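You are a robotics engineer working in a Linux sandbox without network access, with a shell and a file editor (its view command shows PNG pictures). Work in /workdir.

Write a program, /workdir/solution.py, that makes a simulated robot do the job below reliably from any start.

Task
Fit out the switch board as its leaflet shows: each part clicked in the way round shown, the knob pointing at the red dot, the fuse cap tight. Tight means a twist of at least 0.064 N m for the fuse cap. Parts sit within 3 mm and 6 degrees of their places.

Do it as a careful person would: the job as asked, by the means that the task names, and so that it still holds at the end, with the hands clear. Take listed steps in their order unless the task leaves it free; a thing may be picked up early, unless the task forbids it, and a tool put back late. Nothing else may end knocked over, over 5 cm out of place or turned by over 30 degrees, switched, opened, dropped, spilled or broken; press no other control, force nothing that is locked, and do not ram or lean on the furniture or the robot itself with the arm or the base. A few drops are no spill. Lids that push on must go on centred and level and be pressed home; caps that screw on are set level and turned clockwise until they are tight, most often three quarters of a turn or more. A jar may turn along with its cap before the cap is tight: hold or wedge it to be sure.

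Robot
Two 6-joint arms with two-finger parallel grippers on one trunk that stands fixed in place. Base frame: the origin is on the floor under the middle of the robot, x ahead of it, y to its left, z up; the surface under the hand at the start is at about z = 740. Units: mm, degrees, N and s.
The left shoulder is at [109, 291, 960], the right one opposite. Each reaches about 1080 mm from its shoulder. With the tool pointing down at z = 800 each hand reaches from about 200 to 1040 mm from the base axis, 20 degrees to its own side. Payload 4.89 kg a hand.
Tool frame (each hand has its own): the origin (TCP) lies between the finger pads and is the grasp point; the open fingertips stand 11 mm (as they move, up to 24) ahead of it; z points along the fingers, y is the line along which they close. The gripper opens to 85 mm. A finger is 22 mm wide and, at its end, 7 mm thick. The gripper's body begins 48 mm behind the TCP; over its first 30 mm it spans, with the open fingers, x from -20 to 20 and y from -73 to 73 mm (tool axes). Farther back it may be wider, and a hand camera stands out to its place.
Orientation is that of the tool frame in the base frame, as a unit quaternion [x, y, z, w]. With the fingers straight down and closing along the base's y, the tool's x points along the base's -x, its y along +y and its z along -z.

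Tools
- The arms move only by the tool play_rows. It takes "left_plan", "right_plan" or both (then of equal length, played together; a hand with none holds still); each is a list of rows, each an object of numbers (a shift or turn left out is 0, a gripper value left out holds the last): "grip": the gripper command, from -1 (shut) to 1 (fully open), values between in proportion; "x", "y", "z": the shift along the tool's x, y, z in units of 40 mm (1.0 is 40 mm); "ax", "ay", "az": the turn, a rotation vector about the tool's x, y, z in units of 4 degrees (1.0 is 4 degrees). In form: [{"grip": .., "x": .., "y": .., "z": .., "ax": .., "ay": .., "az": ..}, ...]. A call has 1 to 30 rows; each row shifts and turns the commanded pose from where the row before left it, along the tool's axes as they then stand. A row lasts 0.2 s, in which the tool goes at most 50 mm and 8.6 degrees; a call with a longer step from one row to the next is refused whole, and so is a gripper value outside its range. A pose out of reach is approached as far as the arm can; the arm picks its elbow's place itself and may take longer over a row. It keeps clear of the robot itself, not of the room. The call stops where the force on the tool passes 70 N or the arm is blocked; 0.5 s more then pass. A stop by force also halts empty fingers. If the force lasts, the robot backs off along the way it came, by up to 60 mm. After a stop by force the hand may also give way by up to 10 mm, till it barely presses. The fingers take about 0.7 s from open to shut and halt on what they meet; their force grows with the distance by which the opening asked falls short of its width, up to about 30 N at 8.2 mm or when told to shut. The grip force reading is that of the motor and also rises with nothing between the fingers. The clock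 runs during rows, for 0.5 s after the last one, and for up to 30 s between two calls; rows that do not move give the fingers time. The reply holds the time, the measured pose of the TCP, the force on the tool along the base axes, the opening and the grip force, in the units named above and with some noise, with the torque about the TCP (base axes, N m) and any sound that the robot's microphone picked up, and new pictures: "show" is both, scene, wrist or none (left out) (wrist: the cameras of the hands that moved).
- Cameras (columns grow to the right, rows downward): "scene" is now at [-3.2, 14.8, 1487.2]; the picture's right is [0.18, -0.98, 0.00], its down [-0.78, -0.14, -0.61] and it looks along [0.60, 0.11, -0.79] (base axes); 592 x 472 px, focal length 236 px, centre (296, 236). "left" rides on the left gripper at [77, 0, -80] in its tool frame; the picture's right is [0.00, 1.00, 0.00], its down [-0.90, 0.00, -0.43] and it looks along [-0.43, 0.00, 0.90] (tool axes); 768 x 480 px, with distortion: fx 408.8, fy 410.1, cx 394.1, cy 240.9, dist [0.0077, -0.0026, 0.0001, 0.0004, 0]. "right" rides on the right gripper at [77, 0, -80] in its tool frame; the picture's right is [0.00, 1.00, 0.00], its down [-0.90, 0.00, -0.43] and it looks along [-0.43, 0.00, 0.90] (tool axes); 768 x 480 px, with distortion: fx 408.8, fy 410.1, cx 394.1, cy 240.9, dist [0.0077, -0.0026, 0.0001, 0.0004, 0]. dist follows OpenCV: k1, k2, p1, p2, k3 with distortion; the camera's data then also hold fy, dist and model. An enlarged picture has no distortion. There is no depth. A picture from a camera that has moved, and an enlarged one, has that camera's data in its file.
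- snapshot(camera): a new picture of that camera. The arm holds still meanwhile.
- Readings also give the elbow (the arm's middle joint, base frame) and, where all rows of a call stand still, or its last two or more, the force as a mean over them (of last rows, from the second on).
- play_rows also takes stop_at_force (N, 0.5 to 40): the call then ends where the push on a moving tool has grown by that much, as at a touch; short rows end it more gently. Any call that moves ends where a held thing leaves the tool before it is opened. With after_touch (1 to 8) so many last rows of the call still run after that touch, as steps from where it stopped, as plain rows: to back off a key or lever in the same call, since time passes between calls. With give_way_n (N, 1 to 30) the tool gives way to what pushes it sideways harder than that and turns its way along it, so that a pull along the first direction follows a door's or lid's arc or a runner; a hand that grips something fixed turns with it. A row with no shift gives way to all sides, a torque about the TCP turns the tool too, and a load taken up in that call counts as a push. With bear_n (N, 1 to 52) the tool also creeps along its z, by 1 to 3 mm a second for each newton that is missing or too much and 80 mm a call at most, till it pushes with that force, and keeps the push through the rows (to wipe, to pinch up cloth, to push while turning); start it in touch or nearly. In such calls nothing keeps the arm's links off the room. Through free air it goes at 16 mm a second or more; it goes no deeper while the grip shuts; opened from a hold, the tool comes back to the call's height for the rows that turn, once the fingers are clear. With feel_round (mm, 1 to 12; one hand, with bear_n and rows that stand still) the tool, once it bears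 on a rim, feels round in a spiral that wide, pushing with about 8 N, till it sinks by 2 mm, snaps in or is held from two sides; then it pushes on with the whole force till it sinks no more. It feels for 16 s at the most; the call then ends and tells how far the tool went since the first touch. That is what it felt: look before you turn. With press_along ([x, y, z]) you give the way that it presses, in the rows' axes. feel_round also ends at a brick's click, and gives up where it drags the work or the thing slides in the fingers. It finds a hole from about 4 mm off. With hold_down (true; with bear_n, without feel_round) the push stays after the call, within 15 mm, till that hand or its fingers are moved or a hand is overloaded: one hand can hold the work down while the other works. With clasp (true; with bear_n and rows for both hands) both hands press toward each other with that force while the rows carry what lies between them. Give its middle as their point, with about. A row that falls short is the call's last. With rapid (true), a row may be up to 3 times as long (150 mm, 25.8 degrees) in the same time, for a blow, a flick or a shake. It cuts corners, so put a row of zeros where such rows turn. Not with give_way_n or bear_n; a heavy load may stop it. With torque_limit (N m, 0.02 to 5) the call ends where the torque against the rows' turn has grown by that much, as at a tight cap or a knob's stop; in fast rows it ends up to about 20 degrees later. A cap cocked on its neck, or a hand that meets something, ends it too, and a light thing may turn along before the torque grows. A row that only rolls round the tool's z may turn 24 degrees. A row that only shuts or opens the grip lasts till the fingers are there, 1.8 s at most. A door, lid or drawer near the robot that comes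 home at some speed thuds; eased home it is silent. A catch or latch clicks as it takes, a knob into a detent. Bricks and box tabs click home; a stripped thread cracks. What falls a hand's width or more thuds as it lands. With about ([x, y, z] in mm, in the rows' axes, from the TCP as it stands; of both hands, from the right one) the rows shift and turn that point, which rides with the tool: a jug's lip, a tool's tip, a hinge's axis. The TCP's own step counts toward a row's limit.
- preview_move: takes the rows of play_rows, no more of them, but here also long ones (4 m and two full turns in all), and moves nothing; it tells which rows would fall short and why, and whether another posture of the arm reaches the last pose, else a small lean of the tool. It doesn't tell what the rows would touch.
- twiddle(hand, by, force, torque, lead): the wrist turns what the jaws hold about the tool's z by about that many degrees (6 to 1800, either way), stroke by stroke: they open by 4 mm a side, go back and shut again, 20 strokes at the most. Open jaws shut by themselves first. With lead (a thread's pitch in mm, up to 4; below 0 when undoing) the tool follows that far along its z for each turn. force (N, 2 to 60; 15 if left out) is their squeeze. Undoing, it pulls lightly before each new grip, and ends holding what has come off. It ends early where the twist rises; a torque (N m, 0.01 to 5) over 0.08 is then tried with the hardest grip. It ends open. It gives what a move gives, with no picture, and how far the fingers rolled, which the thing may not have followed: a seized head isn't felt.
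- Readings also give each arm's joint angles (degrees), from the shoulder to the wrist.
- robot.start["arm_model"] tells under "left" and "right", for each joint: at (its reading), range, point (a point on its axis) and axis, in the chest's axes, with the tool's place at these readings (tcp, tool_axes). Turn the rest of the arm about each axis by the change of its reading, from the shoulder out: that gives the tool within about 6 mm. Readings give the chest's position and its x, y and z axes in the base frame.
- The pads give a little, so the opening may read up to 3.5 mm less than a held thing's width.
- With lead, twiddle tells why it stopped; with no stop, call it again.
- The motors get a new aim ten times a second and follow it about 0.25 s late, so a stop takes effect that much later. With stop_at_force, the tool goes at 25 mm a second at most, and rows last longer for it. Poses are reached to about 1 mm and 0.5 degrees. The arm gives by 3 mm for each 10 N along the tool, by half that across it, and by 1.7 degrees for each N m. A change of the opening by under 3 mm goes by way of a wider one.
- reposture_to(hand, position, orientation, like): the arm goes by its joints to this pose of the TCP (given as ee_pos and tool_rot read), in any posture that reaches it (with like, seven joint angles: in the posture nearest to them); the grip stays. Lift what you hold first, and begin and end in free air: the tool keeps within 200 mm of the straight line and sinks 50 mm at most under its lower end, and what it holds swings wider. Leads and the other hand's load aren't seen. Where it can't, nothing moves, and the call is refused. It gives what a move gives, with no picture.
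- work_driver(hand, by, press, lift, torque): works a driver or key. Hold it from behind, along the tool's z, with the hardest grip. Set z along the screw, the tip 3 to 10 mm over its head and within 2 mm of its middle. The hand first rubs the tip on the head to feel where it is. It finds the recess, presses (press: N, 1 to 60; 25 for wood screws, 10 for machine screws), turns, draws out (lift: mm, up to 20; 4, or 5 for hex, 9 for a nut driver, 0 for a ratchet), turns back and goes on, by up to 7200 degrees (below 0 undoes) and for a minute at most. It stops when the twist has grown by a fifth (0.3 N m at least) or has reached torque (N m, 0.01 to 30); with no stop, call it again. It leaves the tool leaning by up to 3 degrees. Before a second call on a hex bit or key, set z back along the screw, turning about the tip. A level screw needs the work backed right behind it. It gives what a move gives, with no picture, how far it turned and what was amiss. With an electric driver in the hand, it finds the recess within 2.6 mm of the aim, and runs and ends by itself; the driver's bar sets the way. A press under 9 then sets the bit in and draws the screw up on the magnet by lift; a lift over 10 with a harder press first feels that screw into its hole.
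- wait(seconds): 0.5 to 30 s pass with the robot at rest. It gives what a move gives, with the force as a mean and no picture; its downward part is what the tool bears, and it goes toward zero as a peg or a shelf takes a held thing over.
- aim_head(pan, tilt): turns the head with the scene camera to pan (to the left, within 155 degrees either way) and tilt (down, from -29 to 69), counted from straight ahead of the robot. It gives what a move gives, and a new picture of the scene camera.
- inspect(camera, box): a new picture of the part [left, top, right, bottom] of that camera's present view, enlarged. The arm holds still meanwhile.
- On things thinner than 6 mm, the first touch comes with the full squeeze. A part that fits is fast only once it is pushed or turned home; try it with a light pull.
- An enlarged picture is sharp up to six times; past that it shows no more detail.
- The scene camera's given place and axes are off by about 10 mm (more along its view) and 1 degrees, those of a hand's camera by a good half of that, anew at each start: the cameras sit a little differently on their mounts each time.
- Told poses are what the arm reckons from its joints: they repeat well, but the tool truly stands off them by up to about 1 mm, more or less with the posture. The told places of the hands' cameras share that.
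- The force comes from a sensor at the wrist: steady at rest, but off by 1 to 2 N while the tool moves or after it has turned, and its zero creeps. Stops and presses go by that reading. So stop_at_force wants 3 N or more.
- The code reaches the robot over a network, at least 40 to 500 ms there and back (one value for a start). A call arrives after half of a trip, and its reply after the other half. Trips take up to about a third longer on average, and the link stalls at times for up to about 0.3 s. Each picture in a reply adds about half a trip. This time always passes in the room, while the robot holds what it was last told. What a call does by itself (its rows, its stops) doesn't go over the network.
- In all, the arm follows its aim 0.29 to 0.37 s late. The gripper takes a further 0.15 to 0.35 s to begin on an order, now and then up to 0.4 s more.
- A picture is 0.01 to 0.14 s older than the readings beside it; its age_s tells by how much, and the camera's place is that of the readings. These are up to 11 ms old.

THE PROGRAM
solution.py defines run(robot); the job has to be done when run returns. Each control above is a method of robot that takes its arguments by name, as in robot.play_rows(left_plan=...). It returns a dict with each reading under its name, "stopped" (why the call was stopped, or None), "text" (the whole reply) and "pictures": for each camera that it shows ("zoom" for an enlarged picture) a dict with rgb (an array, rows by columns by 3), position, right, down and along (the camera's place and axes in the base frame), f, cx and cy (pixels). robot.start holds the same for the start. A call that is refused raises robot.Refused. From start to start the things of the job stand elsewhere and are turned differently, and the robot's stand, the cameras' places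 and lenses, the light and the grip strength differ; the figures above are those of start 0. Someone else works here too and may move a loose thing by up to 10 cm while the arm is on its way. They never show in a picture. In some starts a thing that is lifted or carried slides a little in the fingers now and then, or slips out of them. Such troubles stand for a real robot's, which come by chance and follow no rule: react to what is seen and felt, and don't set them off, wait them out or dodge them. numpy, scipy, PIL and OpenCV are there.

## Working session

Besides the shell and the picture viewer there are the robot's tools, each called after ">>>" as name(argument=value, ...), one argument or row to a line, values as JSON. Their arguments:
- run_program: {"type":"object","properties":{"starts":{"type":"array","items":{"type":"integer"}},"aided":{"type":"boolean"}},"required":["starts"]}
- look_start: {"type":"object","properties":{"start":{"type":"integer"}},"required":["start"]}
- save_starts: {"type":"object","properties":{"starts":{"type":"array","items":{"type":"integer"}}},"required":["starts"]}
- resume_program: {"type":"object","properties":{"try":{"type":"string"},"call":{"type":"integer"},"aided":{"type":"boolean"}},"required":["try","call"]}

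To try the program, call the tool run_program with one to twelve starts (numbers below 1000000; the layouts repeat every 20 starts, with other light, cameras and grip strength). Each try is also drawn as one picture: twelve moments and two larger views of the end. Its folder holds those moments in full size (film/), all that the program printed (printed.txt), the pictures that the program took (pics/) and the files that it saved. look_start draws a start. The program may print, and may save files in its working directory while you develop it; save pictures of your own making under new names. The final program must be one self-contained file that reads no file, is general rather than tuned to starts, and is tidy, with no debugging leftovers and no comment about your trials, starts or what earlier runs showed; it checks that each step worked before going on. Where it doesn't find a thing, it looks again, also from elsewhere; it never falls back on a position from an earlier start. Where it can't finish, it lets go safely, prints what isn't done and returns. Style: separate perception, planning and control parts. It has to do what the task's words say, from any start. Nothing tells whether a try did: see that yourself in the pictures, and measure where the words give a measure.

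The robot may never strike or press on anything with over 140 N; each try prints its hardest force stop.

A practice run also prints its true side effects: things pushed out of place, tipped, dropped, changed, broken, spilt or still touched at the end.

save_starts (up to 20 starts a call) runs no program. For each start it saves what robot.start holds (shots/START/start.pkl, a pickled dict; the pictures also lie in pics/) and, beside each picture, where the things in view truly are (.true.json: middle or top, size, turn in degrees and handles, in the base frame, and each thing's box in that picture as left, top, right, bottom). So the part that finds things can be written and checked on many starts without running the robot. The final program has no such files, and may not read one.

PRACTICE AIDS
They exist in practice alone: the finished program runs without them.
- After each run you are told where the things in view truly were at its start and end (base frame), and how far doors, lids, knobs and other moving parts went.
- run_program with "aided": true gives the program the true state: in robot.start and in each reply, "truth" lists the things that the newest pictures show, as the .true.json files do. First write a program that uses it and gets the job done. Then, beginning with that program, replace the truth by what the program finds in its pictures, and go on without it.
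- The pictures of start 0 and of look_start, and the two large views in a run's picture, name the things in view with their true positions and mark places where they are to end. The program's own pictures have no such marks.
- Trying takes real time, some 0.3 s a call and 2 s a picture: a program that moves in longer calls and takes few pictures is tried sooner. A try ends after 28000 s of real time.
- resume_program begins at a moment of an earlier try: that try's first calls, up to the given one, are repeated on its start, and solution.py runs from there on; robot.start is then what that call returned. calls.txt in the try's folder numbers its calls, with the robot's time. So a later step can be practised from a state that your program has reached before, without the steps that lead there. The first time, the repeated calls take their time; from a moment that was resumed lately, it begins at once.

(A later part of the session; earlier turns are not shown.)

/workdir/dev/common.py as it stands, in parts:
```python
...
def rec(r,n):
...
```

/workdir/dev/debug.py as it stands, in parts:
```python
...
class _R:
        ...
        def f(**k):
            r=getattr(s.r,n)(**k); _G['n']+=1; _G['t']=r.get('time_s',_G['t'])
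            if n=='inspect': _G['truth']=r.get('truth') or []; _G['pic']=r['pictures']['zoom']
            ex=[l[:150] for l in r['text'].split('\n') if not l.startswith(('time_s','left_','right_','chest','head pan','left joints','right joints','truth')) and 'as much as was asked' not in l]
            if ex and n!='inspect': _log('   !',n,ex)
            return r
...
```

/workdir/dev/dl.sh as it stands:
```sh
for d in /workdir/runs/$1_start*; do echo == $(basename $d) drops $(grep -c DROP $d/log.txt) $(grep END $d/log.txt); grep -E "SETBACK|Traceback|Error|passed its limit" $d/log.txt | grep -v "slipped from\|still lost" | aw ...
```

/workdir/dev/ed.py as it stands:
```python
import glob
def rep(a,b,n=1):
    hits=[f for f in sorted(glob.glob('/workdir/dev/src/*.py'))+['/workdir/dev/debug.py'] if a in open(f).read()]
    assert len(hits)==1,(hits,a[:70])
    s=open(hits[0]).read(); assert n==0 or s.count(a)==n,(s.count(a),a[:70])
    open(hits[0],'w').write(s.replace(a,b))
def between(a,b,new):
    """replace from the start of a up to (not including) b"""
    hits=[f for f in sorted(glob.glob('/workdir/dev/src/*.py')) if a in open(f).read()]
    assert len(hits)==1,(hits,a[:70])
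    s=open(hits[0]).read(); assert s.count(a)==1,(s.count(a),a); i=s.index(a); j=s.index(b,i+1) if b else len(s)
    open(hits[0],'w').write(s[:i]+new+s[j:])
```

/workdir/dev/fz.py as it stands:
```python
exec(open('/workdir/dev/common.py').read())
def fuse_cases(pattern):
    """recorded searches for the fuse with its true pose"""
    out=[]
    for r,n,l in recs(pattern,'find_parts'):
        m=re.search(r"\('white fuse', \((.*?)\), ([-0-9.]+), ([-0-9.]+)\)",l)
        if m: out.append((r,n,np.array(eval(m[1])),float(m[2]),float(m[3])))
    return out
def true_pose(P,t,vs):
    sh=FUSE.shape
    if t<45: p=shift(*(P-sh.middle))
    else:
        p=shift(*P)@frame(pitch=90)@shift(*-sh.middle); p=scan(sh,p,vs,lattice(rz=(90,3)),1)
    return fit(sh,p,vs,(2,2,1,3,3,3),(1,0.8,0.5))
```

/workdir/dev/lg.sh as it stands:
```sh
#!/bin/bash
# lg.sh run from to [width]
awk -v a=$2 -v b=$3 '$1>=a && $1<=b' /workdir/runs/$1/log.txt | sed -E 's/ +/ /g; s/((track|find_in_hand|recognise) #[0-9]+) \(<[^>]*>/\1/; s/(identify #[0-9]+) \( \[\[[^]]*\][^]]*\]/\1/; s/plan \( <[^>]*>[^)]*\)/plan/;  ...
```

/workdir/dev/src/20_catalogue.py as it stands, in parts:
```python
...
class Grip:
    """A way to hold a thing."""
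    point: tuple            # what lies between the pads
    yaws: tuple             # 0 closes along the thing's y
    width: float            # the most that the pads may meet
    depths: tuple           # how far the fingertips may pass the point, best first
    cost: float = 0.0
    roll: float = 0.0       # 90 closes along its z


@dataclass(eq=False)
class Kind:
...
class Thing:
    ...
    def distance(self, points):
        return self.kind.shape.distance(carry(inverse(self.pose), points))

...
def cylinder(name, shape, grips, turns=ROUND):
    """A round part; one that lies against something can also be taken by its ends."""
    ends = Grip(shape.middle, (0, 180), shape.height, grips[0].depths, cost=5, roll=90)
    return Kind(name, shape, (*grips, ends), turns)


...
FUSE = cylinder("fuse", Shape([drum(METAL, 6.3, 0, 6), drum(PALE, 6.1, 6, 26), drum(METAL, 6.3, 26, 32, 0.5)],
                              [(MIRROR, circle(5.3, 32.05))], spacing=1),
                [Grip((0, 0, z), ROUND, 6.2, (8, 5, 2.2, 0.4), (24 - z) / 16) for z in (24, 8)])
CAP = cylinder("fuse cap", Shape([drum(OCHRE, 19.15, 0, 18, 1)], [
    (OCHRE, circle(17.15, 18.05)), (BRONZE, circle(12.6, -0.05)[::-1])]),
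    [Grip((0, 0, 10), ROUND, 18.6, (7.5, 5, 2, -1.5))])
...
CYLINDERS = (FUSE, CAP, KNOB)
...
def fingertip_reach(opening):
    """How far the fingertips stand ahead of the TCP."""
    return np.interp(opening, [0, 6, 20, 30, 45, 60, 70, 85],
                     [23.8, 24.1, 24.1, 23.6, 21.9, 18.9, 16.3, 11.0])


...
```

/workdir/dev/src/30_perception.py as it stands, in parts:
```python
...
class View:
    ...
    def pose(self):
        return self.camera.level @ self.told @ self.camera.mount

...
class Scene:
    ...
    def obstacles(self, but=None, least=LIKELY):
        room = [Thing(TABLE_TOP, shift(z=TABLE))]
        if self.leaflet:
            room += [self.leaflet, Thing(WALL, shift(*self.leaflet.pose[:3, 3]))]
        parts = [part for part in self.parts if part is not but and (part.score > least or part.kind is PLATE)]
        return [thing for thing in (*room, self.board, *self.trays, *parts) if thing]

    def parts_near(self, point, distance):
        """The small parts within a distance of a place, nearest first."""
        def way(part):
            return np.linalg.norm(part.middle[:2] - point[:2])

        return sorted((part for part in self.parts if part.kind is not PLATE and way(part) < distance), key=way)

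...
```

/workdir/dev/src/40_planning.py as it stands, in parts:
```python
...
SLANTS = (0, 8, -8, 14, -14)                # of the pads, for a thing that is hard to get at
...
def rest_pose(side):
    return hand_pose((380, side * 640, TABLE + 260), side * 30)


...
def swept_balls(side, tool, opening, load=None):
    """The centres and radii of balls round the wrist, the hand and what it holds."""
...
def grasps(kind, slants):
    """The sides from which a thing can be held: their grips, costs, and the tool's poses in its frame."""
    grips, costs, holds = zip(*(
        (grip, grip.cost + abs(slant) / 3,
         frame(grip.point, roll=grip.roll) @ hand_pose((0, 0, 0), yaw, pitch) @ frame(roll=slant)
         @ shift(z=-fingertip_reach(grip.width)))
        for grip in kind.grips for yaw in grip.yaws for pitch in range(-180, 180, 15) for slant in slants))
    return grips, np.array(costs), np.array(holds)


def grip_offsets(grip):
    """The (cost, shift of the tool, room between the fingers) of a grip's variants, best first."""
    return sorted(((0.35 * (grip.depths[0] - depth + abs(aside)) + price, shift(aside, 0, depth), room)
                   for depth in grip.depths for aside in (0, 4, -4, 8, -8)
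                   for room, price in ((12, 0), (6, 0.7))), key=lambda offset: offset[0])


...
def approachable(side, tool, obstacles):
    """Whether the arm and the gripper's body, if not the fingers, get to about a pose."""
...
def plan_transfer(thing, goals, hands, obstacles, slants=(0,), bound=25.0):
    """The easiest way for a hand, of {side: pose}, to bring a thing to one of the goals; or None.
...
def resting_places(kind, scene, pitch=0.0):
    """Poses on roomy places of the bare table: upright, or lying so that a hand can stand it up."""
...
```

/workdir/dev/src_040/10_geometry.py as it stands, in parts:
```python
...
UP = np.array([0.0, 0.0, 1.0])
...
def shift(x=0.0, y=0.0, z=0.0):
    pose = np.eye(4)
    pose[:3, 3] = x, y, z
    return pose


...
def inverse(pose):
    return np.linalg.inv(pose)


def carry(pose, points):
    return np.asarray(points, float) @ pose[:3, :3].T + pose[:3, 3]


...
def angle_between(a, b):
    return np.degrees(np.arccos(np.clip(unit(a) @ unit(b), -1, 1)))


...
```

>>> run_program(
  starts=[46,42,52,47,55,56],
  aided=true,
)

```text
start 46: the program ran to its end; ended at 1486 s after 587 calls; force stops 0; side effects: none; picture: runs/041_start46/film.png
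truly, at the start (base frame, mm): mounting panel middle [640.0, 63.0, 768.0], turned -88.0 degrees; white fuse middle [530.0, -215.0, 760.0], turned -96.0 degrees; light switch middle [518.0, 424.0, 762.0], turned -177.0 degrees; light switch middle [540.0, 313.0, 762.0], turned -90.0 degrees; light switch middle [624.0, 367.0, 762.0], turned -90.0 degrees; light switch middle [624.0, 260.0, 762.0], turned -90.0 degrees; fan regulator middle [710.0, 385.0, 764.0], turned -90.0 degrees; fuse holder middle [635.0, 413.0, 763.0], turned -106.0 degrees; indicator lamp middle [432.0, 255.0, 757.0], turned -40.0 degrees; power switch middle [624.0, 313.0, 762.0], turned -90.0 degrees; socket module middle [710.0, 295.0, 760.0], turned -90.0 degrees; blank module middle [660.0, 519.0, 756.0], turned 50.0 degrees; fuse cap middle [494.0, -318.0, 753.0], turned 82.0 degrees; face plate middle [644.0, -197.0, 757.0], turned -98.0 degrees; regulator knob middle [515.0, -136.0, 751.0], turned 27.0 degrees; white parts tray middle [628.0, 340.0, 747.0], turned -90.0 degrees
truly, at the end (base frame, mm): mounting panel middle [640.0, 63.0, 768.0], turned -88.0 degrees; light switch middle [676.0, 53.0, 793.0], turned -88.0 degrees; light switch middle [674.0, 98.0, 793.0], turned -88.0 degrees; light switch middle [675.0, 76.0, 793.0], turned -88.0 degrees; light switch middle [673.0, 121.0, 793.0], turned -88.0 degrees; fan regulator middle [676.0, 20.0, 795.0], turned -88.0 degrees; fuse holder middle [603.0, 118.0, 794.0], turned -88.0 degrees; indicator lamp middle [604.0, 96.0, 792.0], turned -87.0 degrees; power switch middle [605.0, 74.0, 793.0], turned -88.0 degrees; socket module middle [606.0, 40.0, 791.0], turned -88.0 degrees; blank module middle [607.0, 6.0, 791.0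], turned 92.0 degrees; fuse cap middle [603.0, 118.0, 816.0], turned -88.0 degrees; face plate middle [640.0, 63.0, 801.0], turned -88.0 degrees; regulator knob middle [676.0, 20.0, 815.0], turned -88.0 degrees; green duster middle [548.0, 604.0, 753.0], its own corners [[502.0, 544.0, 746.0], [515.0, 552.0, 753.0], [489.0, 569.0, 747.0], [545.0, 537.0, 753.0]], 29% lying open; yellow cloth middle [568.0, -502.0, 759.0], its own corners [[665.0, -576.0, 741.0], [621.0, -481.0, 741.0], [455.0, -411.0, 741.0], [594.0, -498.0, 787.0]], 27% lying open
PRACTICE HARNESS SKIPS STEP 11 no fuse is to be found
All parts are fitted, the fuse cap is tight and the knob points at the red dot.

start 42: the program ran to its end; ended at 2288 s after 730 calls; force stops 0; side effects: none; picture: runs/041_start42/film.png
truly, at the start (base frame, mm): mounting panel middle [629.0, 22.0, 768.0], turned -178.0 degrees; white fuse middle [520.0, -230.0, 760.0], turned -91.0 degrees; light switch middle [421.0, 457.0, 758.0], turned -70.0 degrees; light switch middle [557.0, 311.0, 762.0], turned -90.0 degrees; light switch middle [647.0, 366.0, 762.0], turned -20.0 degrees; light switch middle [624.0, 260.0, 762.0], turned -90.0 degrees; fan regulator middle [516.0, 494.0, 760.0], turned -70.0 degrees; fuse holder middle [359.0, 233.0, 759.0], turned 102.0 degrees; indicator lamp middle [641.0, 527.0, 757.0], turned -82.0 degrees; power switch middle [624.0, 313.0, 762.0], turned -90.0 degrees; socket module middle [707.0, 177.0, 756.0], turned 19.0 degrees; blank module middle [558.0, 176.0, 756.0], turned -65.0 degrees; fuse cap middle [501.0, -268.0, 753.0], turned 158.0 degrees; face plate middle [697.0, -295.0, 760.0], turned 2.0 degrees; regulator knob middle [505.0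, -135.0, 751.0], turned -17.0 degrees; white parts tray middle [628.0, 340.0, 747.0], turned -90.0 degrees
truly, at the end (base frame, mm): mounting panel middle [565.0, 12.0, 768.0], turned -176.0 degrees; light switch middle [578.0, -23.0, 793.0], turned -176.0 degrees; light switch middle [623.0, -20.0, 793.0], turned -177.0 degrees; light switch middle [601.0, -22.0, 793.0], turned -176.0 degrees; light switch middle [556.0, -24.0, 793.0], turned -176.0 degrees; fan regulator middle [522.0, -26.0, 795.0], turned -175.0 degrees; fuse holder middle [619.0, 50.0, 794.0], turned -177.0 degrees; indicator lamp middle [596.0, 48.0, 792.0], turned -177.0 degrees; power switch middle [574.0, 47.0, 793.0], turned -177.0 degrees; socket module middle [540.0, 45.0, 791.0], turned -177.0 degrees; blank module middle [507.0, 43.0, 791.0], turned 4.0 degrees; fuse cap middle [619.0, 50.0, 816.0], turned -59.0 degrees; face plate middle [565.0, 12.0, 801.0], turned 3.0 degrees; regulator knob middle [522.0, -26.0, 815.0], turned -176.0 degrees; green duster middle [548.0, 604.0, 753.0], its own corners [[502.0, 544.0, 746.0], [515.0, 552.0, 753.0], [489.0, 569.0, 747.0], [545.0, 537.0, 753.0]], 29% lying open; yellow cloth middle [568.0, -502.0, 759.0], its own corners [[665.0, -576.0, 741.0], [621.0, -481.0, 741.0], [455.0, -411.0, 741.0], [594.0, -498.0, 787.0]], 27% lying open
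PRACTICE HARNESS SKIPS STEP 11 no fuse is to be found
All parts are fitted, the fuse cap is tight and the knob points at the red dot.

start 52: the program ran to its end; ended at 1591 s after 553 calls; force stops 0; side effects: none; picture: runs/041_start52/film.png
truly, at the start (base frame, mm): mounting panel middle [714.0, 56.0, 768.0], turned -94.0 degrees; white fuse middle [583.0, -225.0, 760.0], turned -90.0 degrees; light switch middle [625.0, 491.0, 758.0], turned 86.0 degrees; light switch middle [563.0, 325.0, 762.0], turned 35.0 degrees; light switch middle [674.0, 367.0, 762.0], turned -90.0 degrees; light switch middle [674.0, 260.0, 762.0], turned -90.0 degrees; fan regulator middle [757.0, 485.0, 760.0], turned -12.0 degrees; fuse holder middle [558.0, 94.0, 759.0], turned -143.0 degrees; indicator lamp middle [693.0, 421.0, 761.0], turned -151.0 degrees; power switch middle [674.0, 313.0, 762.0], turned -90.0 degrees; socket module middle [787.0, 318.0, 760.0], turned 8.0 degrees; blank module middle [435.0, 226.0, 756.0], turned 155.0 degrees; fuse cap middle [446.0, -317.0, 749.0], turned -23.0 degrees; face plate middle [788.0, -274.0, 760.0], turned 91.0 degrees; regulator knob middle [587.0, -186.0, 751.0], turned 56.0 degrees; white parts tray middle [678.0, 340.0, 747.0], turned -90.0 degrees
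truly, at the end (base frame, mm): mounting panel middle [714.0, 55.0, 768.0], turned -94.0 degrees; light switch middle [748.0, 42.0, 793.0], turned -94.0 degrees; light switch middle [751.0, 87.0, 793.0], turned -94.0 degrees; light switch middle [750.0, 64.0, 793.0], turned -94.0 degrees; light switch middle [753.0, 109.0, 793.0], turned -94.0 degrees; fan regulator middle [746.0, 8.0, 795.0], turned -94.0 degrees; fuse holder middle [683.0, 114.0, 794.0], turned -94.0 degrees; indicator lamp middle [681.0, 91.0, 792.0], turned -94.0 degrees; power switch middle [680.0, 69.0, 793.0], turned -94.0 degrees; socket module middle [677.0, 35.0, 791.0], turned -94.0 degrees; blank module middle [675.0, 2.0, 791.0], turned 86.0 degrees; fuse cap middle [682.0, 114.0, 816.0], turned 163.0 degrees; face plate middle [714.0, 55.0, 801.0], turned 86.0 degrees; regulator knob middle [746.0, 8.0, 815.0], turned -94.0 degrees; green duster middle [598.0, 604.0, 753.0], its own corners [[552.0, 544.0, 746.0], [565.0, 552.0, 753.0], [539.0, 569.0, 747.0], [595.0, 537.0, 753.0]], 29% lying open; yellow cloth middle [618.0, -502.0, 759.0], its own corners [[715.0, -576.0, 741.0], [671.0, -481.0, 741.0], [505.0, -411.0, 741.0], [644.0, -498.0, 787.0]], 27% lying open
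PRACTICE HARNESS SKIPS STEP 11 no fuse is to be found
All parts are fitted, the fuse cap is tight and the knob points at the red dot.

start 47: the program ran to its end; ended at 1557 s after 582 calls; force stops 0; side effects: none; picture: runs/041_start47/film.png
truly, at the start (base frame, mm): mounting panel middle [724.0, 70.0, 768.0], turned -92.0 degrees; white fuse middle [633.0, -225.0, 760.0], turned -90.0 degrees; light switch middle [695.0, 385.0, 762.0], turned 4.0 degrees; light switch middle [618.0, 327.0, 762.0], turned 102.0 degrees; light switch middle [805.0, 352.0, 762.0], turned 66.0 degrees; light switch middle [724.0, 260.0, 762.0], turned -90.0 degrees; fan regulator middle [532.0, 165.0, 760.0], turned 53.0 degrees; fuse holder middle [464.0, 311.0, 759.0], turned -15.0 degrees; indicator lamp middle [803.0, 534.0, 757.0], turned 34.0 degrees; power switch middle [711.0, 306.0, 762.0], turned 126.0 degrees; socket module middle [841.0, 264.0, 760.0], turned 90.0 degrees; blank module middle [780.0, 419.0, 760.0], turned -126.0 degrees; fuse cap middle [545.0, -318.0, 749.0], turned -56.0 degrees; face plate middle [802.0, -281.0, 760.0], turned -24.0 degrees; regulator knob middle [527.0, -115.0, 747.0], turned -42.0 degrees; white parts tray middle [728.0, -225.0, 749.0], turned -90.0 degrees
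truly, at the end (base frame, mm): mounting panel middle [724.0, 70.0, 768.0], turned -92.0 degrees; light switch middle [759.0, 58.0, 793.0], turned -92.0 degrees; light switch middle [760.0, 103.0, 793.0], turned -92.0 degrees; light switch middle [760.0, 80.0, 793.0], turned -92.0 degrees; light switch middle [761.0, 125.0, 793.0], turned -91.0 degrees; fan regulator middle [758.0, 24.0, 795.0], turned -92.0 degrees; fuse holder middle [690.0, 127.0, 794.0], turned -92.0 degrees; indicator lamp middle [690.0, 105.0, 792.0], turned 88.0 degrees; power switch middle [690.0, 82.0, 793.0], turned -92.0 degrees; socket module middle [688.0, 48.0, 791.0], turned -92.0 degrees; blank module middle [688.0, 15.0, 791.0], turned -92.0 degrees; fuse cap middle [690.0, 127.0, 816.0], turned 117.0 degrees; face plate middle [724.0, 70.0, 801.0], turned -92.0 degrees; regulator knob middle [758.0, 24.0, 815.0], turned -90.0 degrees; green duster middle [648.0, 604.0, 753.0], its own corners [[602.0, 544.0, 746.0], [615.0, 552.0, 753.0], [589.0, 569.0, 747.0], [645.0, 537.0, 753.0]], 29% lying open; yellow cloth middle [668.0, -502.0, 759.0], its own corners [[765.0, -576.0, 741.0], [721.0, -481.0, 741.0], [555.0, -411.0, 741.0], [694.0, -498.0, 787.0]], 27% lying open
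All parts are fitted, the fuse cap is tight and the knob points at the red dot.

start 55: the program ran to its end; ended at 1731 s after 653 calls; force stops 0; side effects: none; picture: runs/041_start55/film.png
truly, at the start (base frame, mm): mounting panel middle [631.0, 62.0, 768.0], turned -161.0 degrees; white fuse middle [683.0, -225.0, 760.0], turned -90.0 degrees; light switch middle [604.0, 458.0, 758.0], turned -152.0 degrees; light switch middle [591.0, 258.0, 758.0], turned -145.0 degrees; light switch middle [774.0, 367.0, 762.0], turned -90.0 degrees; light switch middle [774.0, 260.0, 762.0], turned -90.0 degrees; fan regulator middle [854.0, 86.0, 760.0], turned -95.0 degrees; fuse holder middle [794.0, 494.0, 759.0], turned 129.0 degrees; indicator lamp middle [849.0, 366.0, 761.0], turned 107.0 degrees; power switch middle [795.0, 307.0, 762.0], turned 86.0 degrees; socket module middle [859.0, -50.0, 756.0], turned 113.0 degrees; blank module middle [818.0, 176.0, 756.0], turned -172.0 degrees; fuse cap middle [572.0, -338.0, 749.0], turned -166.0 degrees; face plate middle [818.0, -225.0, 760.0], turned -90.0 degrees; regulator knob middle [567.0, -120.0, 747.0], turned 155.0 degrees; white parts tray middle [778.0, -225.0, 749.0], turned -90.0 degrees
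truly, at the end (base frame, mm): mounting panel middle [631.0, 62.0, 768.0], turned -161.0 degrees; light switch middle [632.0, 25.0, 793.0], turned -161.0 degrees; light switch middle [696.0, 48.0, 793.0], turned -160.0 degrees; light switch middle [653.0, 33.0, 793.0], turned -161.0 degrees; light switch middle [675.0, 40.0, 793.0], turned -161.0 degrees; fan regulator middle [600.0, 14.0, 795.0], turned -161.0 degrees; fuse holder middle [672.0, 114.0, 794.0], turned -161.0 degrees; indicator lamp middle [651.0, 106.0, 792.0], turned 19.0 degrees; power switch middle [630.0, 99.0, 793.0], turned -161.0 degrees; socket module middle [598.0, 88.0, 791.0], turned -161.0 degrees; blank module middle [567.0, 76.0, 791.0], turned -161.0 degrees; face plate middle [631.0, 62.0, 801.0], turned 20.0 degrees; regulator knob middle [600.0, 14.0, 815.0], turned -160.0 degrees; green duster middle [698.0, 604.0, 753.0], its own corners [[652.0, 544.0, 746.0], [665.0, 552.0, 753.0], [639.0, 569.0, 747.0], [695.0, 537.0, 753.0]], 29% lying open; yellow cloth middle [718.0, -502.0, 759.0], its own corners [[815.0, -576.0, 741.0], [771.0, -481.0, 741.0], [605.0, -411.0, 741.0], [744.0, -498.0, 787.0]], 27% lying open
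PRACTICE HARNESS SKIPS STEP 11 no fuse is to be found
All parts are fitted, the fuse cap is tight and the knob points at the red dot.

start 56: the program ran to its end; ended at 1572 s after 562 calls; force stops 0; side effects: none; picture: runs/041_start56/film.png
truly, at the start (base frame, mm): mounting panel middle [757.0, 5.0, 768.0], turned 20.0 degrees; white fuse middle [683.0, -275.0, 760.0], turned -90.0 degrees; light switch middle [717.0, 369.0, 762.0], turned 167.0 degrees; light switch middle [690.0, 263.0, 762.0], turned -90.0 degrees; light switch middle [774.0, 317.0, 762.0], turned -90.0 degrees; light switch middle [787.0, 213.0, 762.0], turned -116.0 degrees; fan regulator middle [875.0, 314.0, 764.0], turned 79.0 degrees; fuse holder middle [581.0, 205.0, 759.0], turned -121.0 degrees; indicator lamp middle [662.0, 377.0, 761.0], turned -165.0 degrees; power switch middle [774.0, 263.0, 762.0], turned -90.0 degrees; socket module middle [860.0, 245.0, 760.0], turned -90.0 degrees; blank module middle [1028.0, 274.0, 756.0], turned -103.0 degrees; fuse cap middle [699.0, -380.0, 753.0], turned 127.0 degrees; face plate middle [818.0, -275.0, 760.0], turned -90.0 degrees; regulator knob middle [592.0, -211.0, 747.0], turned -78.0 degrees; green duster middle [698.0, 554.0, 753.0], its own corners [[652.0, 494.0, 746.0], [665.0, 502.0, 753.0], [639.0, 519.0, 747.0], [695.0, 487.0, 753.0]], 29% lying open
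truly, at the end (base frame, mm): mounting panel middle [757.0, 5.0, 768.0], turned 20.0 degrees; light switch middle [756.0, 42.0, 793.0], turned 20.0 degrees; light switch middle [713.0, 27.0, 793.0], turned 20.0 degrees; light switch middle [735.0, 34.0, 793.0], turned 20.0 degrees; light switch middle [692.0, 19.0, 793.0], turned 20.0 degrees; fan regulator middle [787.0, 53.0, 795.0], turned 20.0 degrees; fuse holder middle [716.0, -47.0, 794.0], turned 20.0 degrees; indicator lamp middle [737.0, -40.0, 792.0], turned -160.0 degrees; power switch middle [759.0, -32.0, 793.0], turned 20.0 degrees; socket module middle [790.0, -20.0, 791.0], turned 20.0 degrees; blank module middle [822.0, -9.0, 791.0], turned -160.0 degrees; fuse cap middle [716.0, -47.0, 816.0], turned 108.0 degrees; face plate middle [757.0, 5.0, 801.0], turned -160.0 degrees; regulator knob middle [787.0, 53.0, 814.0], turned 20.0 degrees; green duster middle [698.0, 554.0, 753.0], its own corners [[652.0, 494.0, 746.0], [665.0, 502.0, 753.0], [639.0, 519.0, 747.0], [695.0, 487.0, 753.0]], 29% lying open; yellow cloth middle [718.0, -552.0, 759.0], its own corners [[815.0, -626.0, 741.0], [771.0, -531.0, 741.0], [605.0, -461.0, 741.0], [744.0, -548.0, 787.0]], 27% lying open
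PRACTICE HARNESS SKIPS STEP 11 no fuse is to be found
All parts are fitted, the fuse cap is tight and the knob points at the red dot.
```

```bash
cd /workdir && bash dev/dl.sh 041; cat > dev/ff.sh <<'E'
# ff.sh run : the end of the fuse step
n=$(grep "GAVE UP" /workdir/runs/$1/log.txt | head -1 | awk '{print $1}')
/workdir/dev/lg.sh $1 $((n-${2:-100})) $n 600 | grep -v "track\|confirm_board\|find_board\|recover\|fit_part\|find_in_seat\|identify" | sed -E "s/\('(fuse holder|fuse cap|regulator knob)', \([^)]*\)[^)]*\),? ?//g; s/<(regulator knob|fuse cap) [^>]*> ?//g; s/'white fuse', //" | cut -c1-170
E
for s in 46 52 56; do echo == $s; bash dev/ff.sh 041_start$s 105 | tail -22; done
```

```text
== 041_start42 drops 7 730 2287.5 END 14 12 0 cpu 986
61   the mounting panel is not where it was seen
318   the fingers cannot get at the fuse [560.5 -74.1 763.2]
334   the fingers cannot get at the fuse [560.2 -74. 763.1]
357   the fingers shut to 0.0 mm on the fuse
406   the fingers cannot get at the fuse [812.2 139.1 756. ]
453   the fingers cannot get at the fuse [808.3 176.4 756. ]
492   no fuse is to be found
492   GAVE UP no fuse is to be found
636   the regulator knob is not where it was seen [555.3 -25.2 821.3]
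== 041_start46 drops 8 587 1486.0 END 14 12 0 cpu 565
319   the fingers cannot get at the fuse [553.9 67.3 763.2]
374   the fuse is not where it was seen [ 530.9 -216. 759.9]
396   the fingers cannot get at the fuse [553.8 67.5 763.9]
437   no fuse is to be found
437   GAVE UP no fuse is to be found
== 041_start47 drops 8 582 1556.8 END 14 13 1 cpu 603
== 041_start52 drops 7 553 1590.8 END 14 12 0 cpu 566
54   the light switch is not where it was seen [673.9 258.1 762. ]
359   the fingers cannot get at the fuse [706. 86.8 809.2]
371   the fingers cannot get at the fuse [706.1 86.8 809.2]
383   the fingers cannot get at the fuse [706.1 86.7 809.2]
409   the fingers cannot get at the fuse [706.1 86.7 809.2]
443   no fuse is to be found
443   GAVE UP no fuse is to be found
== 041_start55 drops 7 653 1730.8 END 14 12 0 cpu 621
181   the power switch is not where it was seen [795. 306.4 762. ]
289   the fuse is not where it was seen [ 683.3 -224.7 760. ]
333   the fingers cannot get at the fuse [964. 75.5 756. ]
376   the fingers cannot get at the fuse [958.3 112.6 756. ]
405   no fuse is to be found
405   GAVE UP no fuse is to be found
== 041_start56 drops 6 562 1571.9 END 14 12 0 cpu 486
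281   the fingers cannot get at the fuse [ 728.8 -102.7 763.1]
305   the fingers cannot get at the fuse [ 729. -102.5 763.2]
371   no fuse is to be found
371   GAVE UP no fuse is to be found
== 46
365 find_parts #75 -> (<fuse [555.8 82.8 763.1] y-94.3 t90.0 s0.52> <fuse [ 822.5 -103. 740. ] y-4.8 t0.0 s0.49> <fuse [820.3 177.1 740. ] y20.4 t0.0 s0.39> <fuse [623.1 
365 >> inspect ( <fuse [623.1 35.4 807. ] y12.2 t0.0 s0.32> 0.30)
371 find_parts #76 -> () TRUE {((554.0, 67.0, 763.0), -2.0, 90), } cpu12.6
371 plan -> (T(fuse s-1 w6.2 o18.2 [[ 530.9 -216. 784. ] y39.6 t0.0] [[602.2 118.7 848.1] y31.9 t0.1]) True) 
374 recognise #79 v104) -> None chkNone 
374 SETBACK the fuse is not where it was seen [ 530.9 -216. 759.9]
381 find_parts #80 -> () TRUE {((554.0, 67.0, 763.0), -2.0, 90), } cpu2.2
381 >> inspect ( <fuse [ 822.5 -103. 740. ] y-4.8 t0.0 s0.49> 0.42)
385 find_parts #81 -> () TRUE {((554.0, 67.0, 763.0), -2.0, 90), } cpu3.4
385 >> inspect ( <fuse [820.3 177.1 740. ] y20.4 t0.0 s0.39> 0.42)
390 find_parts #84 -> () TRUE {((554.0, 67.0, 763.0), -2.0, 90), } cpu3.3
390 >> inspect ( <fuse [555.8 82.8 763.1] y-94.3 t90.0 s0.52> 0.42)
396 find_parts #87 -> () TRUE {((554.0, 67.0, 763.0), -2.0, 90), } cpu5.6
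396 SETBACK the fingers cannot get at the fuse [553.8 67.5 763.9]
402 find_parts #91 -> (<fuse [553. 51.1 763.2] y88.0 t90.0 s0.48> <fuse [663.5 127.9 810. ] y-11.5 t0.0 s0.31>) TRUE {((554.0, 67.0, 763.0), -2.0, 90), } cpu23.1
402 >> inspect ( <fuse [663.5 127.9 810. ] y-11.5 t0.0 s0.31> 0.42)
408 find_parts #92 -> () TRUE {((554.0, 67.0, 763.0), -2.0, 90), } cpu14.3
430 find_parts #95 -> (<fuse [553. 49.8 763.2] y88.9 t90.0 s0.59> ) TRUE {((554.0, 67.0, 763.0), -2.0, 90), } cpu26.2
430 >> inspect ( 0.30)
437 find_parts #96 -> () TRUE {((554.0, 67.0, 763.0), -2.0, 90), } cpu12.1
437 SETBACK no fuse is to be found
437 SETBACK GAVE UP no fuse is to be found
== 52
365 >> inspect ( <fuse [697. 73.7 809.2] y54.8 t90.0 s0.65> 0.42)
371 find_parts #78 -> (<fuse [696.5 74.1 809.2] y52.9 t90.0 s0.60>) TRUE {((706.0, 89.0, 810.0), -32.0, 93), } cpu5.0
371 SETBACK the fingers cannot get at the fuse [706.1 86.8 809.2]
377 find_parts #83 -> (<fuse [696.9 73.6 809.2] y55.0 t90.0 s0.63>) TRUE {((706.0, 89.0, 810.0), -32.0, 93), } cpu7.1
377 >> inspect ( <fuse [696.9 73.6 809.2] y55.0 t90.0 s0.63> 0.42)
383 find_parts #84 -> (<fuse [696.5 73.9 809.2] y53.2 t90.0 s0.64>) TRUE {((706.0, 89.0, 810.0), -32.0, 93), } cpu5.8
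383 SETBACK the fingers cannot get at the fuse [706.1 86.7 809.2]
389 find_parts #89 -> (<fuse [696.8 73.7 809.2] y54.8 t90.0 s0.61>) TRUE {((706.0, 89.0, 810.0), -32.0, 93), } cpu7.8
389 >> inspect ( <blank module [ 752.8 -320.1 744. ] y89.8 t0.0 s0.50> 0.42)
396 find_parts #90 -> () TRUE {((706.0, 89.0, 810.0), -32.0, 93), } 
396 >> inspect ( 0.42)
402 find_parts #93 -> () TRUE {((706.0, 89.0, 810.0), -32.0, 93), } cpu7.8
402 >> inspect ( <fuse [696.8 73.7 809.2] y54.8 t90.0 s0.61> 0.42)
409 find_parts #96 -> (<fuse [696.5 73.9 809.2] y53.2 t90.0 s0.67>) TRUE {((706.0, 89.0, 810.0), -32.0, 93), } cpu5.7
409 SETBACK the fingers cannot get at the fuse [706.1 86.7 809.2]
415 find_parts #101 -> (<fuse [696.9 73.8 809.2] y54.8 t90.0 s0.62>) TRUE {((706.0, 89.0, 810.0), -32.0, 93), } cpu5.5
437 find_parts #102 -> (<fuse [695.8 77. 809.2] y51.6 t90.0 s0.73> <fuse [668. 11.2 810.1] y48.2 t90.0 s0.33>) TRUE {((706.0, 89.0, 810.0), -32.0, 93), } cpu35.6
437 >> inspect ( <fuse [668. 11.2 810.1] y48.2 t90.0 s0.33> 0.30)
443 find_parts #103 -> () TRUE {((706.0, 89.0, 810.0), -32.0, 93), } cpu10.5
443 SETBACK no fuse is to be found
443 SETBACK GAVE UP no fuse is to be found
443 plan -> (T(fuse cap s-1 w18.6 o30.6 [[ 445. -317.2 766.6] y24.3 t0.0] [[682.4 112.3 840.9] y26.0 t0.1]) True) 
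== 56
293 >> inspect ( <fuse [ 865.4 -195.3 756. ] y7.1 t0.0 s0.37> 0.42)
299 find_parts #58 -> () TRUE {((730.0, -103.0, 763.0), 120.0, 90)} 
299 >> inspect ( <fuse [ 714.8 -110.7 763.2] y30.8 t90.0 s0.73> 0.42)
305 find_parts #61 -> (<fuse [ 715.2 -110.6 763.2] y30.4 t90.0 s0.58>) TRUE {((730.0, -103.0, 763.0), 120.0, 90)} cpu1.9
305 SETBACK the fingers cannot get at the fuse [ 729. -102.5 763.2]
311 find_parts #65 -> (<fuse [ 714.7 -110.8 763.2] y30.5 t90.0 s0.67> <fuse [778.1 45. 807. ] y-12.3 t0.0 s0.31> <fuse [743.1 32.1 812.2] y65.2 t90.0 s0.31>) TRUE {((730.
311 >> inspect ( <fuse [778.1 45. 807. ] y-12.3 t0.0 s0.31> 0.42)
317 find_parts #66 -> () TRUE {((730.0, -103.0, 763.0), 120.0, 90)} cpu12.7
317 >> inspect ( <blank module [767.1 289.2 744. ] y-269.6 t0.0 s0.31> 0.42)
324 find_parts #69 -> () TRUE {((730.0, -103.0, 763.0), 120.0, 90)} cpu1.9
324 >> inspect ( 0.42)
331 find_parts #72 -> () TRUE {((730.0, -103.0, 763.0), 120.0, 90)} cpu13.1
331 >> inspect ( <fuse [ 714.7 -110.8 763.2] y30.5 t90.0 s0.67> 0.42)
337 find_parts #75 -> (<fuse [ 714.8 -110.4 763.2] y29.6 t90.0 s0.58>) TRUE {((730.0, -103.0, 763.0), 120.0, 90)} cpu2.9
358 find_parts #78 -> (<fuse [ 715.4 -110.6 763.2] y30.3 t90.0 s0.83> ) TRUE {((730.0, -103.0, 763.0), 120.0, 90)} cpu22.9
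358 >> inspect ( 0.30)
365 find_parts #79 -> () TRUE {((730.0, -103.0, 763.0), 120.0, 90)} cpu11.0
365 >> inspect ( <fuse [ 715.4 -110.6 763.2] y30.3 t90.0 s0.83> 0.30)
371 find_parts #82 -> (<fuse [ 715.1 -110.5 763.2] y30.1 t90.0 s0.55>) TRUE {((730.0, -103.0, 763.0), 120.0, 90)} cpu2.3
371 SETBACK no fuse is to be found
371 SETBACK GAVE UP no fuse is to be found
371 plan -> (T(fuse cap s-1 w18.6 o30.6 [[ 698. -379.3 770.6] y86.7 t0.0] [[715.3 -47.4 840.7] y79.8 t0.1]) True) 
```

```bash
cd /workdir && bash dev/ff.sh 041_start55 150 | head -24; echo; bash dev/ff.sh 041_start42 195 | head -30;  for s in 42 46 47 52 55 56; do grep -h "grasp (" runs/041_start$s/log.txt | grep -E " (32|18|15)\.00\)" | sed -E 's/ +/ /g' | cut -c1-150; done
```

```text
255 grasp (R <face plate [-0.2 0. 21.8] y-180.0 t180.0 s1.00> 23.60) -> None 23.8 
258 find_in_hand #44 v61) -> <face plate [ 0.3 0.3 21.4] y-180.1 t178.9 s0.78> slid [ 0.4 0.3 -0.4] [-0.2 1.1 -0.1] TRUE face plate d[-1.1 -0.8 0.8] y20.0 t0 
258 aim ( R face plate) -> [[631.3 62. 818.4] y19.2 t1.1] 
261 feel (R [[631.3 62. 815.4] y19.2 t1.1] 6 2.50) -> True at [ 0.1 -0.4 18.5] [ 0.4 -0.1 -0.3] F[-1.0, 1.6, 1.0] 
261 lower ( R face plate [[631.3 62. 818.4] y19.2 t1.1]) -> 15.5 
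266 ! play_rows ['heard: snap']
266 feel (R [[631.3 62.2 822.3] y19.2 t0.0] 15.00) -> True at [0.5 0.7 7.6] [-0.2 0.2 -0.2] F[-0.3, 0.2, 1.3] 
267 press ( R face plate) -> 0.11 
267 plan -> (T(fuse s-1 w6.2 o18.2 [[ 683.3 -224.7 784.1] y-0.0 t0.0] [[672.9 113.8 848.1] y4.2 t0.0]) True) 
269 recognise #46 v62) -> <fuse [ 683. -224.7 744. ] y-80.4 t0.0 s0.60> TRUE white fuse d[ 0. 0.3 -0. ] y-90.0 t0 chkTrue 
269 plan -> (T(fuse s-1 w6.2 o18.2 [[ 683.1 -224.7 784.1] y-5.4 t0.0] [[672.9 113.8 848.1] y-10.8 t0.0]) True) 
271 feel (R [[ 683.1 -224.7 784.1] y-5.4 t0.0] 5) -> False at [ 0.5 0.1 -0.2] [-0.2 0.1 -0.2] F[-0.1, -0.4, 1.1] 
272 grasp (R <fuse [ 0.5 0. 39.9] y75.0 t180.0 s1.00> 6.20) -> None 6.3 
273 DROP 4 19
274 ! play_rows ['heard: thud']
274 SETBACK the fuse slipped from the grip [ 680.7 -126. 818.7]
281 find_parts #48 -> (<fuse [715.6 0.9 809.2] y-257.4 t90.0 s0.45> <fuse [ 683.3 -224.7 744. ] y-90.0 t0.0 s0.55>) TRUE {((677.0, -88.0, 750.0), 8.0, 120), } cpu20.6
281 >> inspect ( <fuse [715.6 0.9 809.2] y-257.4 t90.0 s0.45> 0.42)
287 find_parts #49 -> () TRUE {((677.0, -88.0, 750.0), 8.0, 120), } cpu6.7
287 plan -> (T(fuse s-1 w6.2 o18.2 [[ 683.3 -224.7 784.1] y60.0 t0.0] [[672.5 113.4 848.1] y64.4 t0.0]) True) 
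289 recognise #52 v69) -> None chkNone 
289 SETBACK the fuse is not where it was seen [ 683.3 -224.7 760. ]
296 find_parts #53 -> () TRUE {((677.0, -88.0, 750.0), 8.0, 120), } cpu5.3
296 >> inspect ( 0.42)

298 feel (R [[ 519.4 -230.3 784.1] y-20.0 t0.0] 5) -> False at [ 0. 0.1 -0.3] [ 0. 0.1 -0.1] F[0.0, 0.8, -0.2] 
299 grasp (R <fuse [ 0. 0. 39.8] y60.0 t180.0 s1.00> 6.20) -> None 6.4 
300 DROP 6 18
301 SETBACK the fuse slipped from the grip [580.3 -60.2 828.7]
308 find_parts #57 -> () TRUE {((561.0, -74.0, 763.0), 85.0, 90), } cpu12.8
314 find_parts #59 -> (<fuse [576. -75.1 763.1] y-183.7 t90.0 s0.67>) TRUE {((561.0, -74.0, 763.0), 85.0, 90), } cpu8.7
314 >> inspect ( <fuse [576. -75.1 763.1] y-183.7 t90.0 s0.67> 0.42)
318 find_parts #60 -> (<fuse [544.6 -72.7 763.2] y-5.0 t90.0 s0.54>) TRUE {((561.0, -74.0, 763.0), 85.0, 90), } cpu5.8
318 SETBACK the fingers cannot get at the fuse [560.5 -74.1 763.2]
324 find_parts #64 -> (<fuse [575.9 -75.2 763.1] y-183.8 t90.0 s0.72> <fuse [538.6 31.2 810.1] y46.3 t90.0 s0.33>) TRUE {((561.0, -74.0, 763.0), 85.0, 90), } cpu18.2
324 >> inspect ( <fuse [538.6 31.2 810.1] y46.3 t90.0 s0.33> 0.42)
330 find_parts #65 -> () TRUE {((561.0, -74.0, 763.0), 85.0, 90), } cpu12.2
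330 >> inspect ( <fuse [575.9 -75.2 763.1] y-183.8 t90.0 s0.72> 0.42)
334 find_parts #68 -> () TRUE {((561.0, -74.0, 763.0), 85.0, 90), } cpu6.4
334 SETBACK the fingers cannot get at the fuse [560.2 -74. 763.1]
340 find_parts #72 -> (<fuse [575.9 -75.3 763.1] y-184.1 t90.0 s0.76> <fuse [538.7 31.3 810.1] y38.7 t90.0 s0.44> <fuse [ 536.1 -222.6 760.2] y-181.6 t90.0 s0.33>) TRUE {
340 >> inspect ( <fuse [538.7 31.3 810.1] y38.7 t90.0 s0.44> 0.42)
346 find_parts #73 -> () TRUE {((561.0, -74.0, 763.0), 85.0, 90), } cpu13.3
346 >> inspect ( <fuse [ 536.1 -222.6 760.2] y-181.6 t90.0 s0.33> 0.42)
352 find_parts #76 -> (<fuse [ 514.4 -229.9 744. ] y-91.6 t0.0 s0.55>) TRUE {((561.0, -74.0, 763.0), 85.0, 90), } cpu6.3
352 plan -> (T(fuse s-1 w6.2 o18.2 [[ 514.4 -229.9 784.1] y58.4 t0.0] [[618.2 49.5 848.2] y63.5 t0.1]) True) 
354 recognise #79 v99) -> <fuse [ 514.7 -236.9 744. ] y-103.1 t0.0 s0.30> TRUE fuse cap d[13.7 31.1 7. ] y158.0 t0 chkTrue 
354 plan -> (T(fuse s-1 w6.2 o18.2 [[ 514.7 -236.9 784.1] y61.9 t0.0] [[618.2 49.5 848.2] y63.5 t0.1]) True) 
356 feel (R [[ 514.7 -236.9 784.1] y61.9 t0.0] 5) -> False at [ 0.3 -0.5 0.2] [-0.5 0.2 -0.2] F[1.0, 0.8, -0.6] 
357 SETBACK the fingers shut to 0.0 mm on the fuse
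365 find_parts #81 -> () TRUE {((561.0, -74.0, 763.0), 85.0, 90), } cpu10.4
365 >> inspect ( <fuse [575.9 -75.3 763.1] y-184.1 t90.0 s0.76> 0.42)
369 find_parts #82 -> () TRUE {((561.0, -74.0, 763.0), 85.0, 90), } cpu5.1
390 find_parts #85 -> (<fuse [ 510.7 -245.7 760.1] y88.8 t90.0 s0.59> <fuse [814. -75.7 740. ] y-9.8 t0.0 s0.51> <fuse [576.1 -75.8 763.2] y-186.7 t90.0 s0.46> <fuse [812
390 >> inspect ( <fuse [625.3 46.6 807. ] y-4.9 t0.0 s0.40> 0.30)
```

```bash
cd /workdir && cat > dev/t66.py <<'E'
exec(open('/workdir/dev/fz.py').read())
import multiprocessing as mp
hands={s:rest_pose(s) for s in (1,-1)}
if 'ends' in sys.argv:
    for k in CYLINDERS: k.grips=(Grip(k.grips[0].point,k.grips[0].yaws,k.grips[0].width,k.grips[0].depths,100),k.grips[-1])
def DT(T):
    if not T: return None
    return f's{T.side} lean {angle_between(T.pick[:3,2],-UP):.0f}/{angle_between(T.place[:3,2],-UP):.0f} w{T.width} o{T.opening} mid {(carry(inverse(T.hold),T.thing.kind.shape.middle)-fingertip_reach(T.width)*UP).round(1)}'
def one(c):
    r,n,P,k=c
    a=rec(r,n); sc,views=a[:2]; P=np.array(P,float); f=sc.parts_near(P,10)[0]
    t0=time.process_time()
    return r,n,f.middle-P,round(f.score,2),[DT(plan_transfer(f,resting_places(k,sc,p),hands,sc.obstacles(f),SLANTS)) for p in (88,)],'%.0f'%(time.process_time()-t0)
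CASES=[('041_start46',87,(554,67,763),FUSE),('041_start42',60,(561,-74,763),FUSE),('041_start56',61,(730,-103,763),FUSE),('041_start52',78,(706,89,810),FUSE),('040_start50',61,(654,-273,747),FUSE),('040_start54',84,(667,-194,743),FUSE),('039_start47',72,(630,-22,743),FUSE),('038_start42',75,(605,-129,753),CAP),('039_start50',45,(686,-198,747),FUSE)]
if __name__=='__main__':
  with mp.Pool(2) as p:
    for x in p.imap(one,CASES): print(*x)
E
python3 dev/t66.py ends
```

```text
041_start46 87 [ 0.64 -0.18  0.15] 0.52 [None] 13
041_start42 60 [-1.   -0.1   0.15] 0.67 [None] 15
041_start56 61 [-1.49  0.53  0.15] 0.73 [None] 15
041_start52 78 [ 0.27 -2.18 -0.85] 0.65 [None] 14
040_start50 61 [-0.89  0.07  0.15] 0.43 [None] 6
040_start54 84 [ 0.44 -0.52  0.15] 0.65 [None] 14
039_start47 72 [-0.63  1.6   0.15] 0.63 ['s-1 lean 0/2 w32.0 o44.0 mid [ 0.   0.  -0.4]'] 1
038_start42 75 [-1.   -0.41  0.57] 0.5 ['s-1 lean 0/2 w18.0 o30.0 mid [ 0.   0.  -7.5]'] 0
039_start50 45 [-1.2   0.34  0.15] 0.57 [None] 6
```

```bash
cd /workdir && cat > dev/t67.py <<'E'
exec(open('/workdir/dev/t66.py').read().split("if __name__")[0])
for r,n,P,k in CASES[:3]:
    a=rec(r,n); sc,views=a[:2]; P=np.array(P,float); f=sc.parts_near(P,10)[0]; ob=sc.obstacles(f)
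    print(r,carry(inverse(sc.board.pose),f.middle), (inverse(sc.board.pose)@f.pose)[:3,2])
    G,C,H=grasps(k,(0,))
    for g,h in zip(G,H):
        p=f.pose@h
        if g.roll and angle_between(p[:3,2],-UP)<20:
            out=[]
            for aside in (-8,8):
                q=p@shift(aside,0,0.4); c,rad=swept_balls(-1,q,32); d=[(o.distance(c)-rad) for o in ob]; j=np.argmin([x.min() for x in d])
                out.append((ob[j].kind.name,round(d[j].min(),1),carry(inverse(q),c[d[j].argmin()]).round()))
            print(' ',round(angle_between(p[:3,2],-UP)),[approachable(s,p,ob) for s in (1,-1)],out)
E
python3 dev/t67.py | sed 's/np.float64//g; s/np\.//g; s/array//g'
```

```text
041_start46 [ -5.99 -84.2   23.08] [ 0.99 -0.11 -0.  ]
  15 [True, True] [('mounting panel', (-3.4), ([ 18.,  52., -21.])), ('mounting panel', (-15.1), ([ 11., -23.,   2.]))]
  0 [True, True] [('mounting panel', (-3.7), ([ 14., -40., -15.])), ('mounting panel', (-10.4), ([ 11., -23.,  13.]))]
  15 [True, True] [('mounting panel', (-1.8), ([ -9., -23.,  23.])), ('mounting panel', (-8.5), ([ 11., -23.,  18.]))]
  15 [True, True] [('mounting panel', (-8.5), ([-11.,  23.,  18.])), ('mounting panel', (-1.8), ([ 9., 23., 23.]))]
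  0 [True, True] [('mounting panel', (-10.4), ([-11.,  23.,  13.])), ('mounting panel', (-3.7), ([-14.,  40., -15.]))]
  15 [True, True] [('mounting panel', (-15.1), ([-11.,  23.,   2.])), ('mounting panel', (-3.4), ([-18., -52., -21.]))]
041_start42 [ 9.4  84.77 23.04] [ 0.99 -0.13 -0.  ]
  15 [True, True] [('mounting panel', (-8.3), ([-11.,  23.,  18.])), ('mounting panel', (-1.7), ([ 9., 23., 23.]))]
  0 [True, True] [('mounting panel', (-10.2), ([-11.,  23.,   2.])), ('mounting panel', (-3.6), ([-14.,  20., -15.]))]
  15 [True, True] [('mounting panel', (-14.9), ([-11.,  23.,   2.])), ('mounting panel', (-3.5), ([-18.,  16., -21.]))]
  15 [True, True] [('mounting panel', (-3.5), ([ 18., -16., -21.])), ('mounting panel', (-14.9), ([ 11., -23.,   2.]))]
  0 [True, True] [('mounting panel', (-3.6), ([ 14., -20., -15.])), ('mounting panel', (-10.2), ([ 11., -23.,   2.]))]
  15 [True, True] [('mounting panel', (-1.7), ([ -9., -23.,  23.])), ('mounting panel', (-8.3), ([ 11., -23.,  18.]))]
041_start56 [-62.36 -91.43  23.22] [0.98 0.19 0.  ]
  15 [True, True] [('mounting panel', (-3.3), ([ 18., -22., -21.])), ('mounting panel', (-10.8), ([11., 23., -3.]))]
  0 [True, True] [('mounting panel', (-2.0), ([ 14.,  40., -15.])), ('mounting panel', (-4.9), ([11., 23., -3.]))]
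  15 [False, True] [('mounting panel', (0.1), ([-6., 23., 23.])), ('mounting panel', (-4.3), ([11., 23., 23.]))]
  15 [False, True] [('mounting panel', (-4.3), ([-11., -23.,  23.])), ('mounting panel', (0.1), ([  6., -23.,  23.]))]
  0 [True, True] [('mounting panel', (-4.9), ([-11., -23.,  -3.])), ('mounting panel', (-2.0), ([-14., -40., -15.]))]
  15 [True, True] [('mounting panel', (-10.8), ([-11., -23.,  -3.])), ('mounting panel', (-3.3), ([-18.,  22., -21.]))]
```

```bash
cd /workdir && python3 - <<'E'
exec(open('dev/ed.py').read())
rep('''    roll: float = 0.0       # 90 closes along its z
''','''    roll: float = 0.0       # 90 closes along its z
    pitches: range = range(-180, 180, 15)
    asides: tuple = (0, 4, -4, 8, -8)
''')
rep('''    ends = Grip(shape.middle, (0, 180), shape.height, grips[0].depths, cost=5, roll=90)
''','''    depths = tuple(depth for depth in grips[0].depths if depth < grips[0].width / 2)
    ends = Grip(shape.middle, (0, 180), shape.height, depths, cost=1.5, roll=90,
                pitches=range(-180, 180, 5), asides=(0, 4, -4, 8, -8, 10, -10))
''')
rep("for pitch in range(-180, 180, 15) for slant","for pitch in grip.pitches for slant")
rep("for aside in (0, 4, -4, 8, -8)\n","for aside in grip.asides\n")
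E
python3 dev/t66.py ends; python3 dev/t66.py
```

```text
041_start46 87 [ 0.64 -0.18  0.15] 0.52 [None] 13
041_start42 60 [-1.   -0.1   0.15] 0.67 [None] 15
041_start56 61 [-1.49  0.53  0.15] 0.73 ['s-1 lean 10/5 w32.0 o44.0 mid [-8.  -0.  -0.4]'] 3
041_start52 78 [ 0.27 -2.18 -0.85] 0.65 [None] 15
040_start50 61 [-0.89  0.07  0.15] 0.43 [None] 6
040_start54 84 [ 0.44 -0.52  0.15] 0.65 [None] 14
039_start47 72 [-0.63  1.6   0.15] 0.63 ['s-1 lean 0/2 w32.0 o44.0 mid [ 0.   0.  -0.4]'] 1
038_start42 75 [-1.   -0.41  0.57] 0.5 ['s-1 lean 0/2 w18.0 o30.0 mid [ 0.   0.  -7.5]'] 1
039_start50 45 [-1.2   0.34  0.15] 0.57 [None] 6
041_start46 87 [ 0.64 -0.18  0.15] 0.52 [None] 14
041_start42 60 [-1.   -0.1   0.15] 0.67 [None] 16
041_start56 61 [-1.49  0.53  0.15] 0.73 ['s-1 lean 10/5 w32.0 o44.0 mid [-8.  -0.  -0.4]'] 5
041_start52 78 [ 0.27 -2.18 -0.85] 0.65 [None] 14
040_start50 61 [-0.89  0.07  0.15] 0.43 [None] 6
040_start54 84 [ 0.44 -0.52  0.15] 0.65 [None] 15
039_start47 72 [-0.63  1.6   0.15] 0.63 ['s-1 lean 0/2 w32.0 o44.0 mid [ 0.   0.  -0.4]'] 2
038_start42 75 [-1.   -0.41  0.57] 0.5 ['s-1 lean 0/2 w18.0 o30.0 mid [ 0.   0.  -7.5]'] 1
039_start50 45 [-1.2   0.34  0.15] 0.57 ['s-1 lean 0/2 w6.2 o18.2 mid [ 8.   0.  -2.2]'] 1
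```

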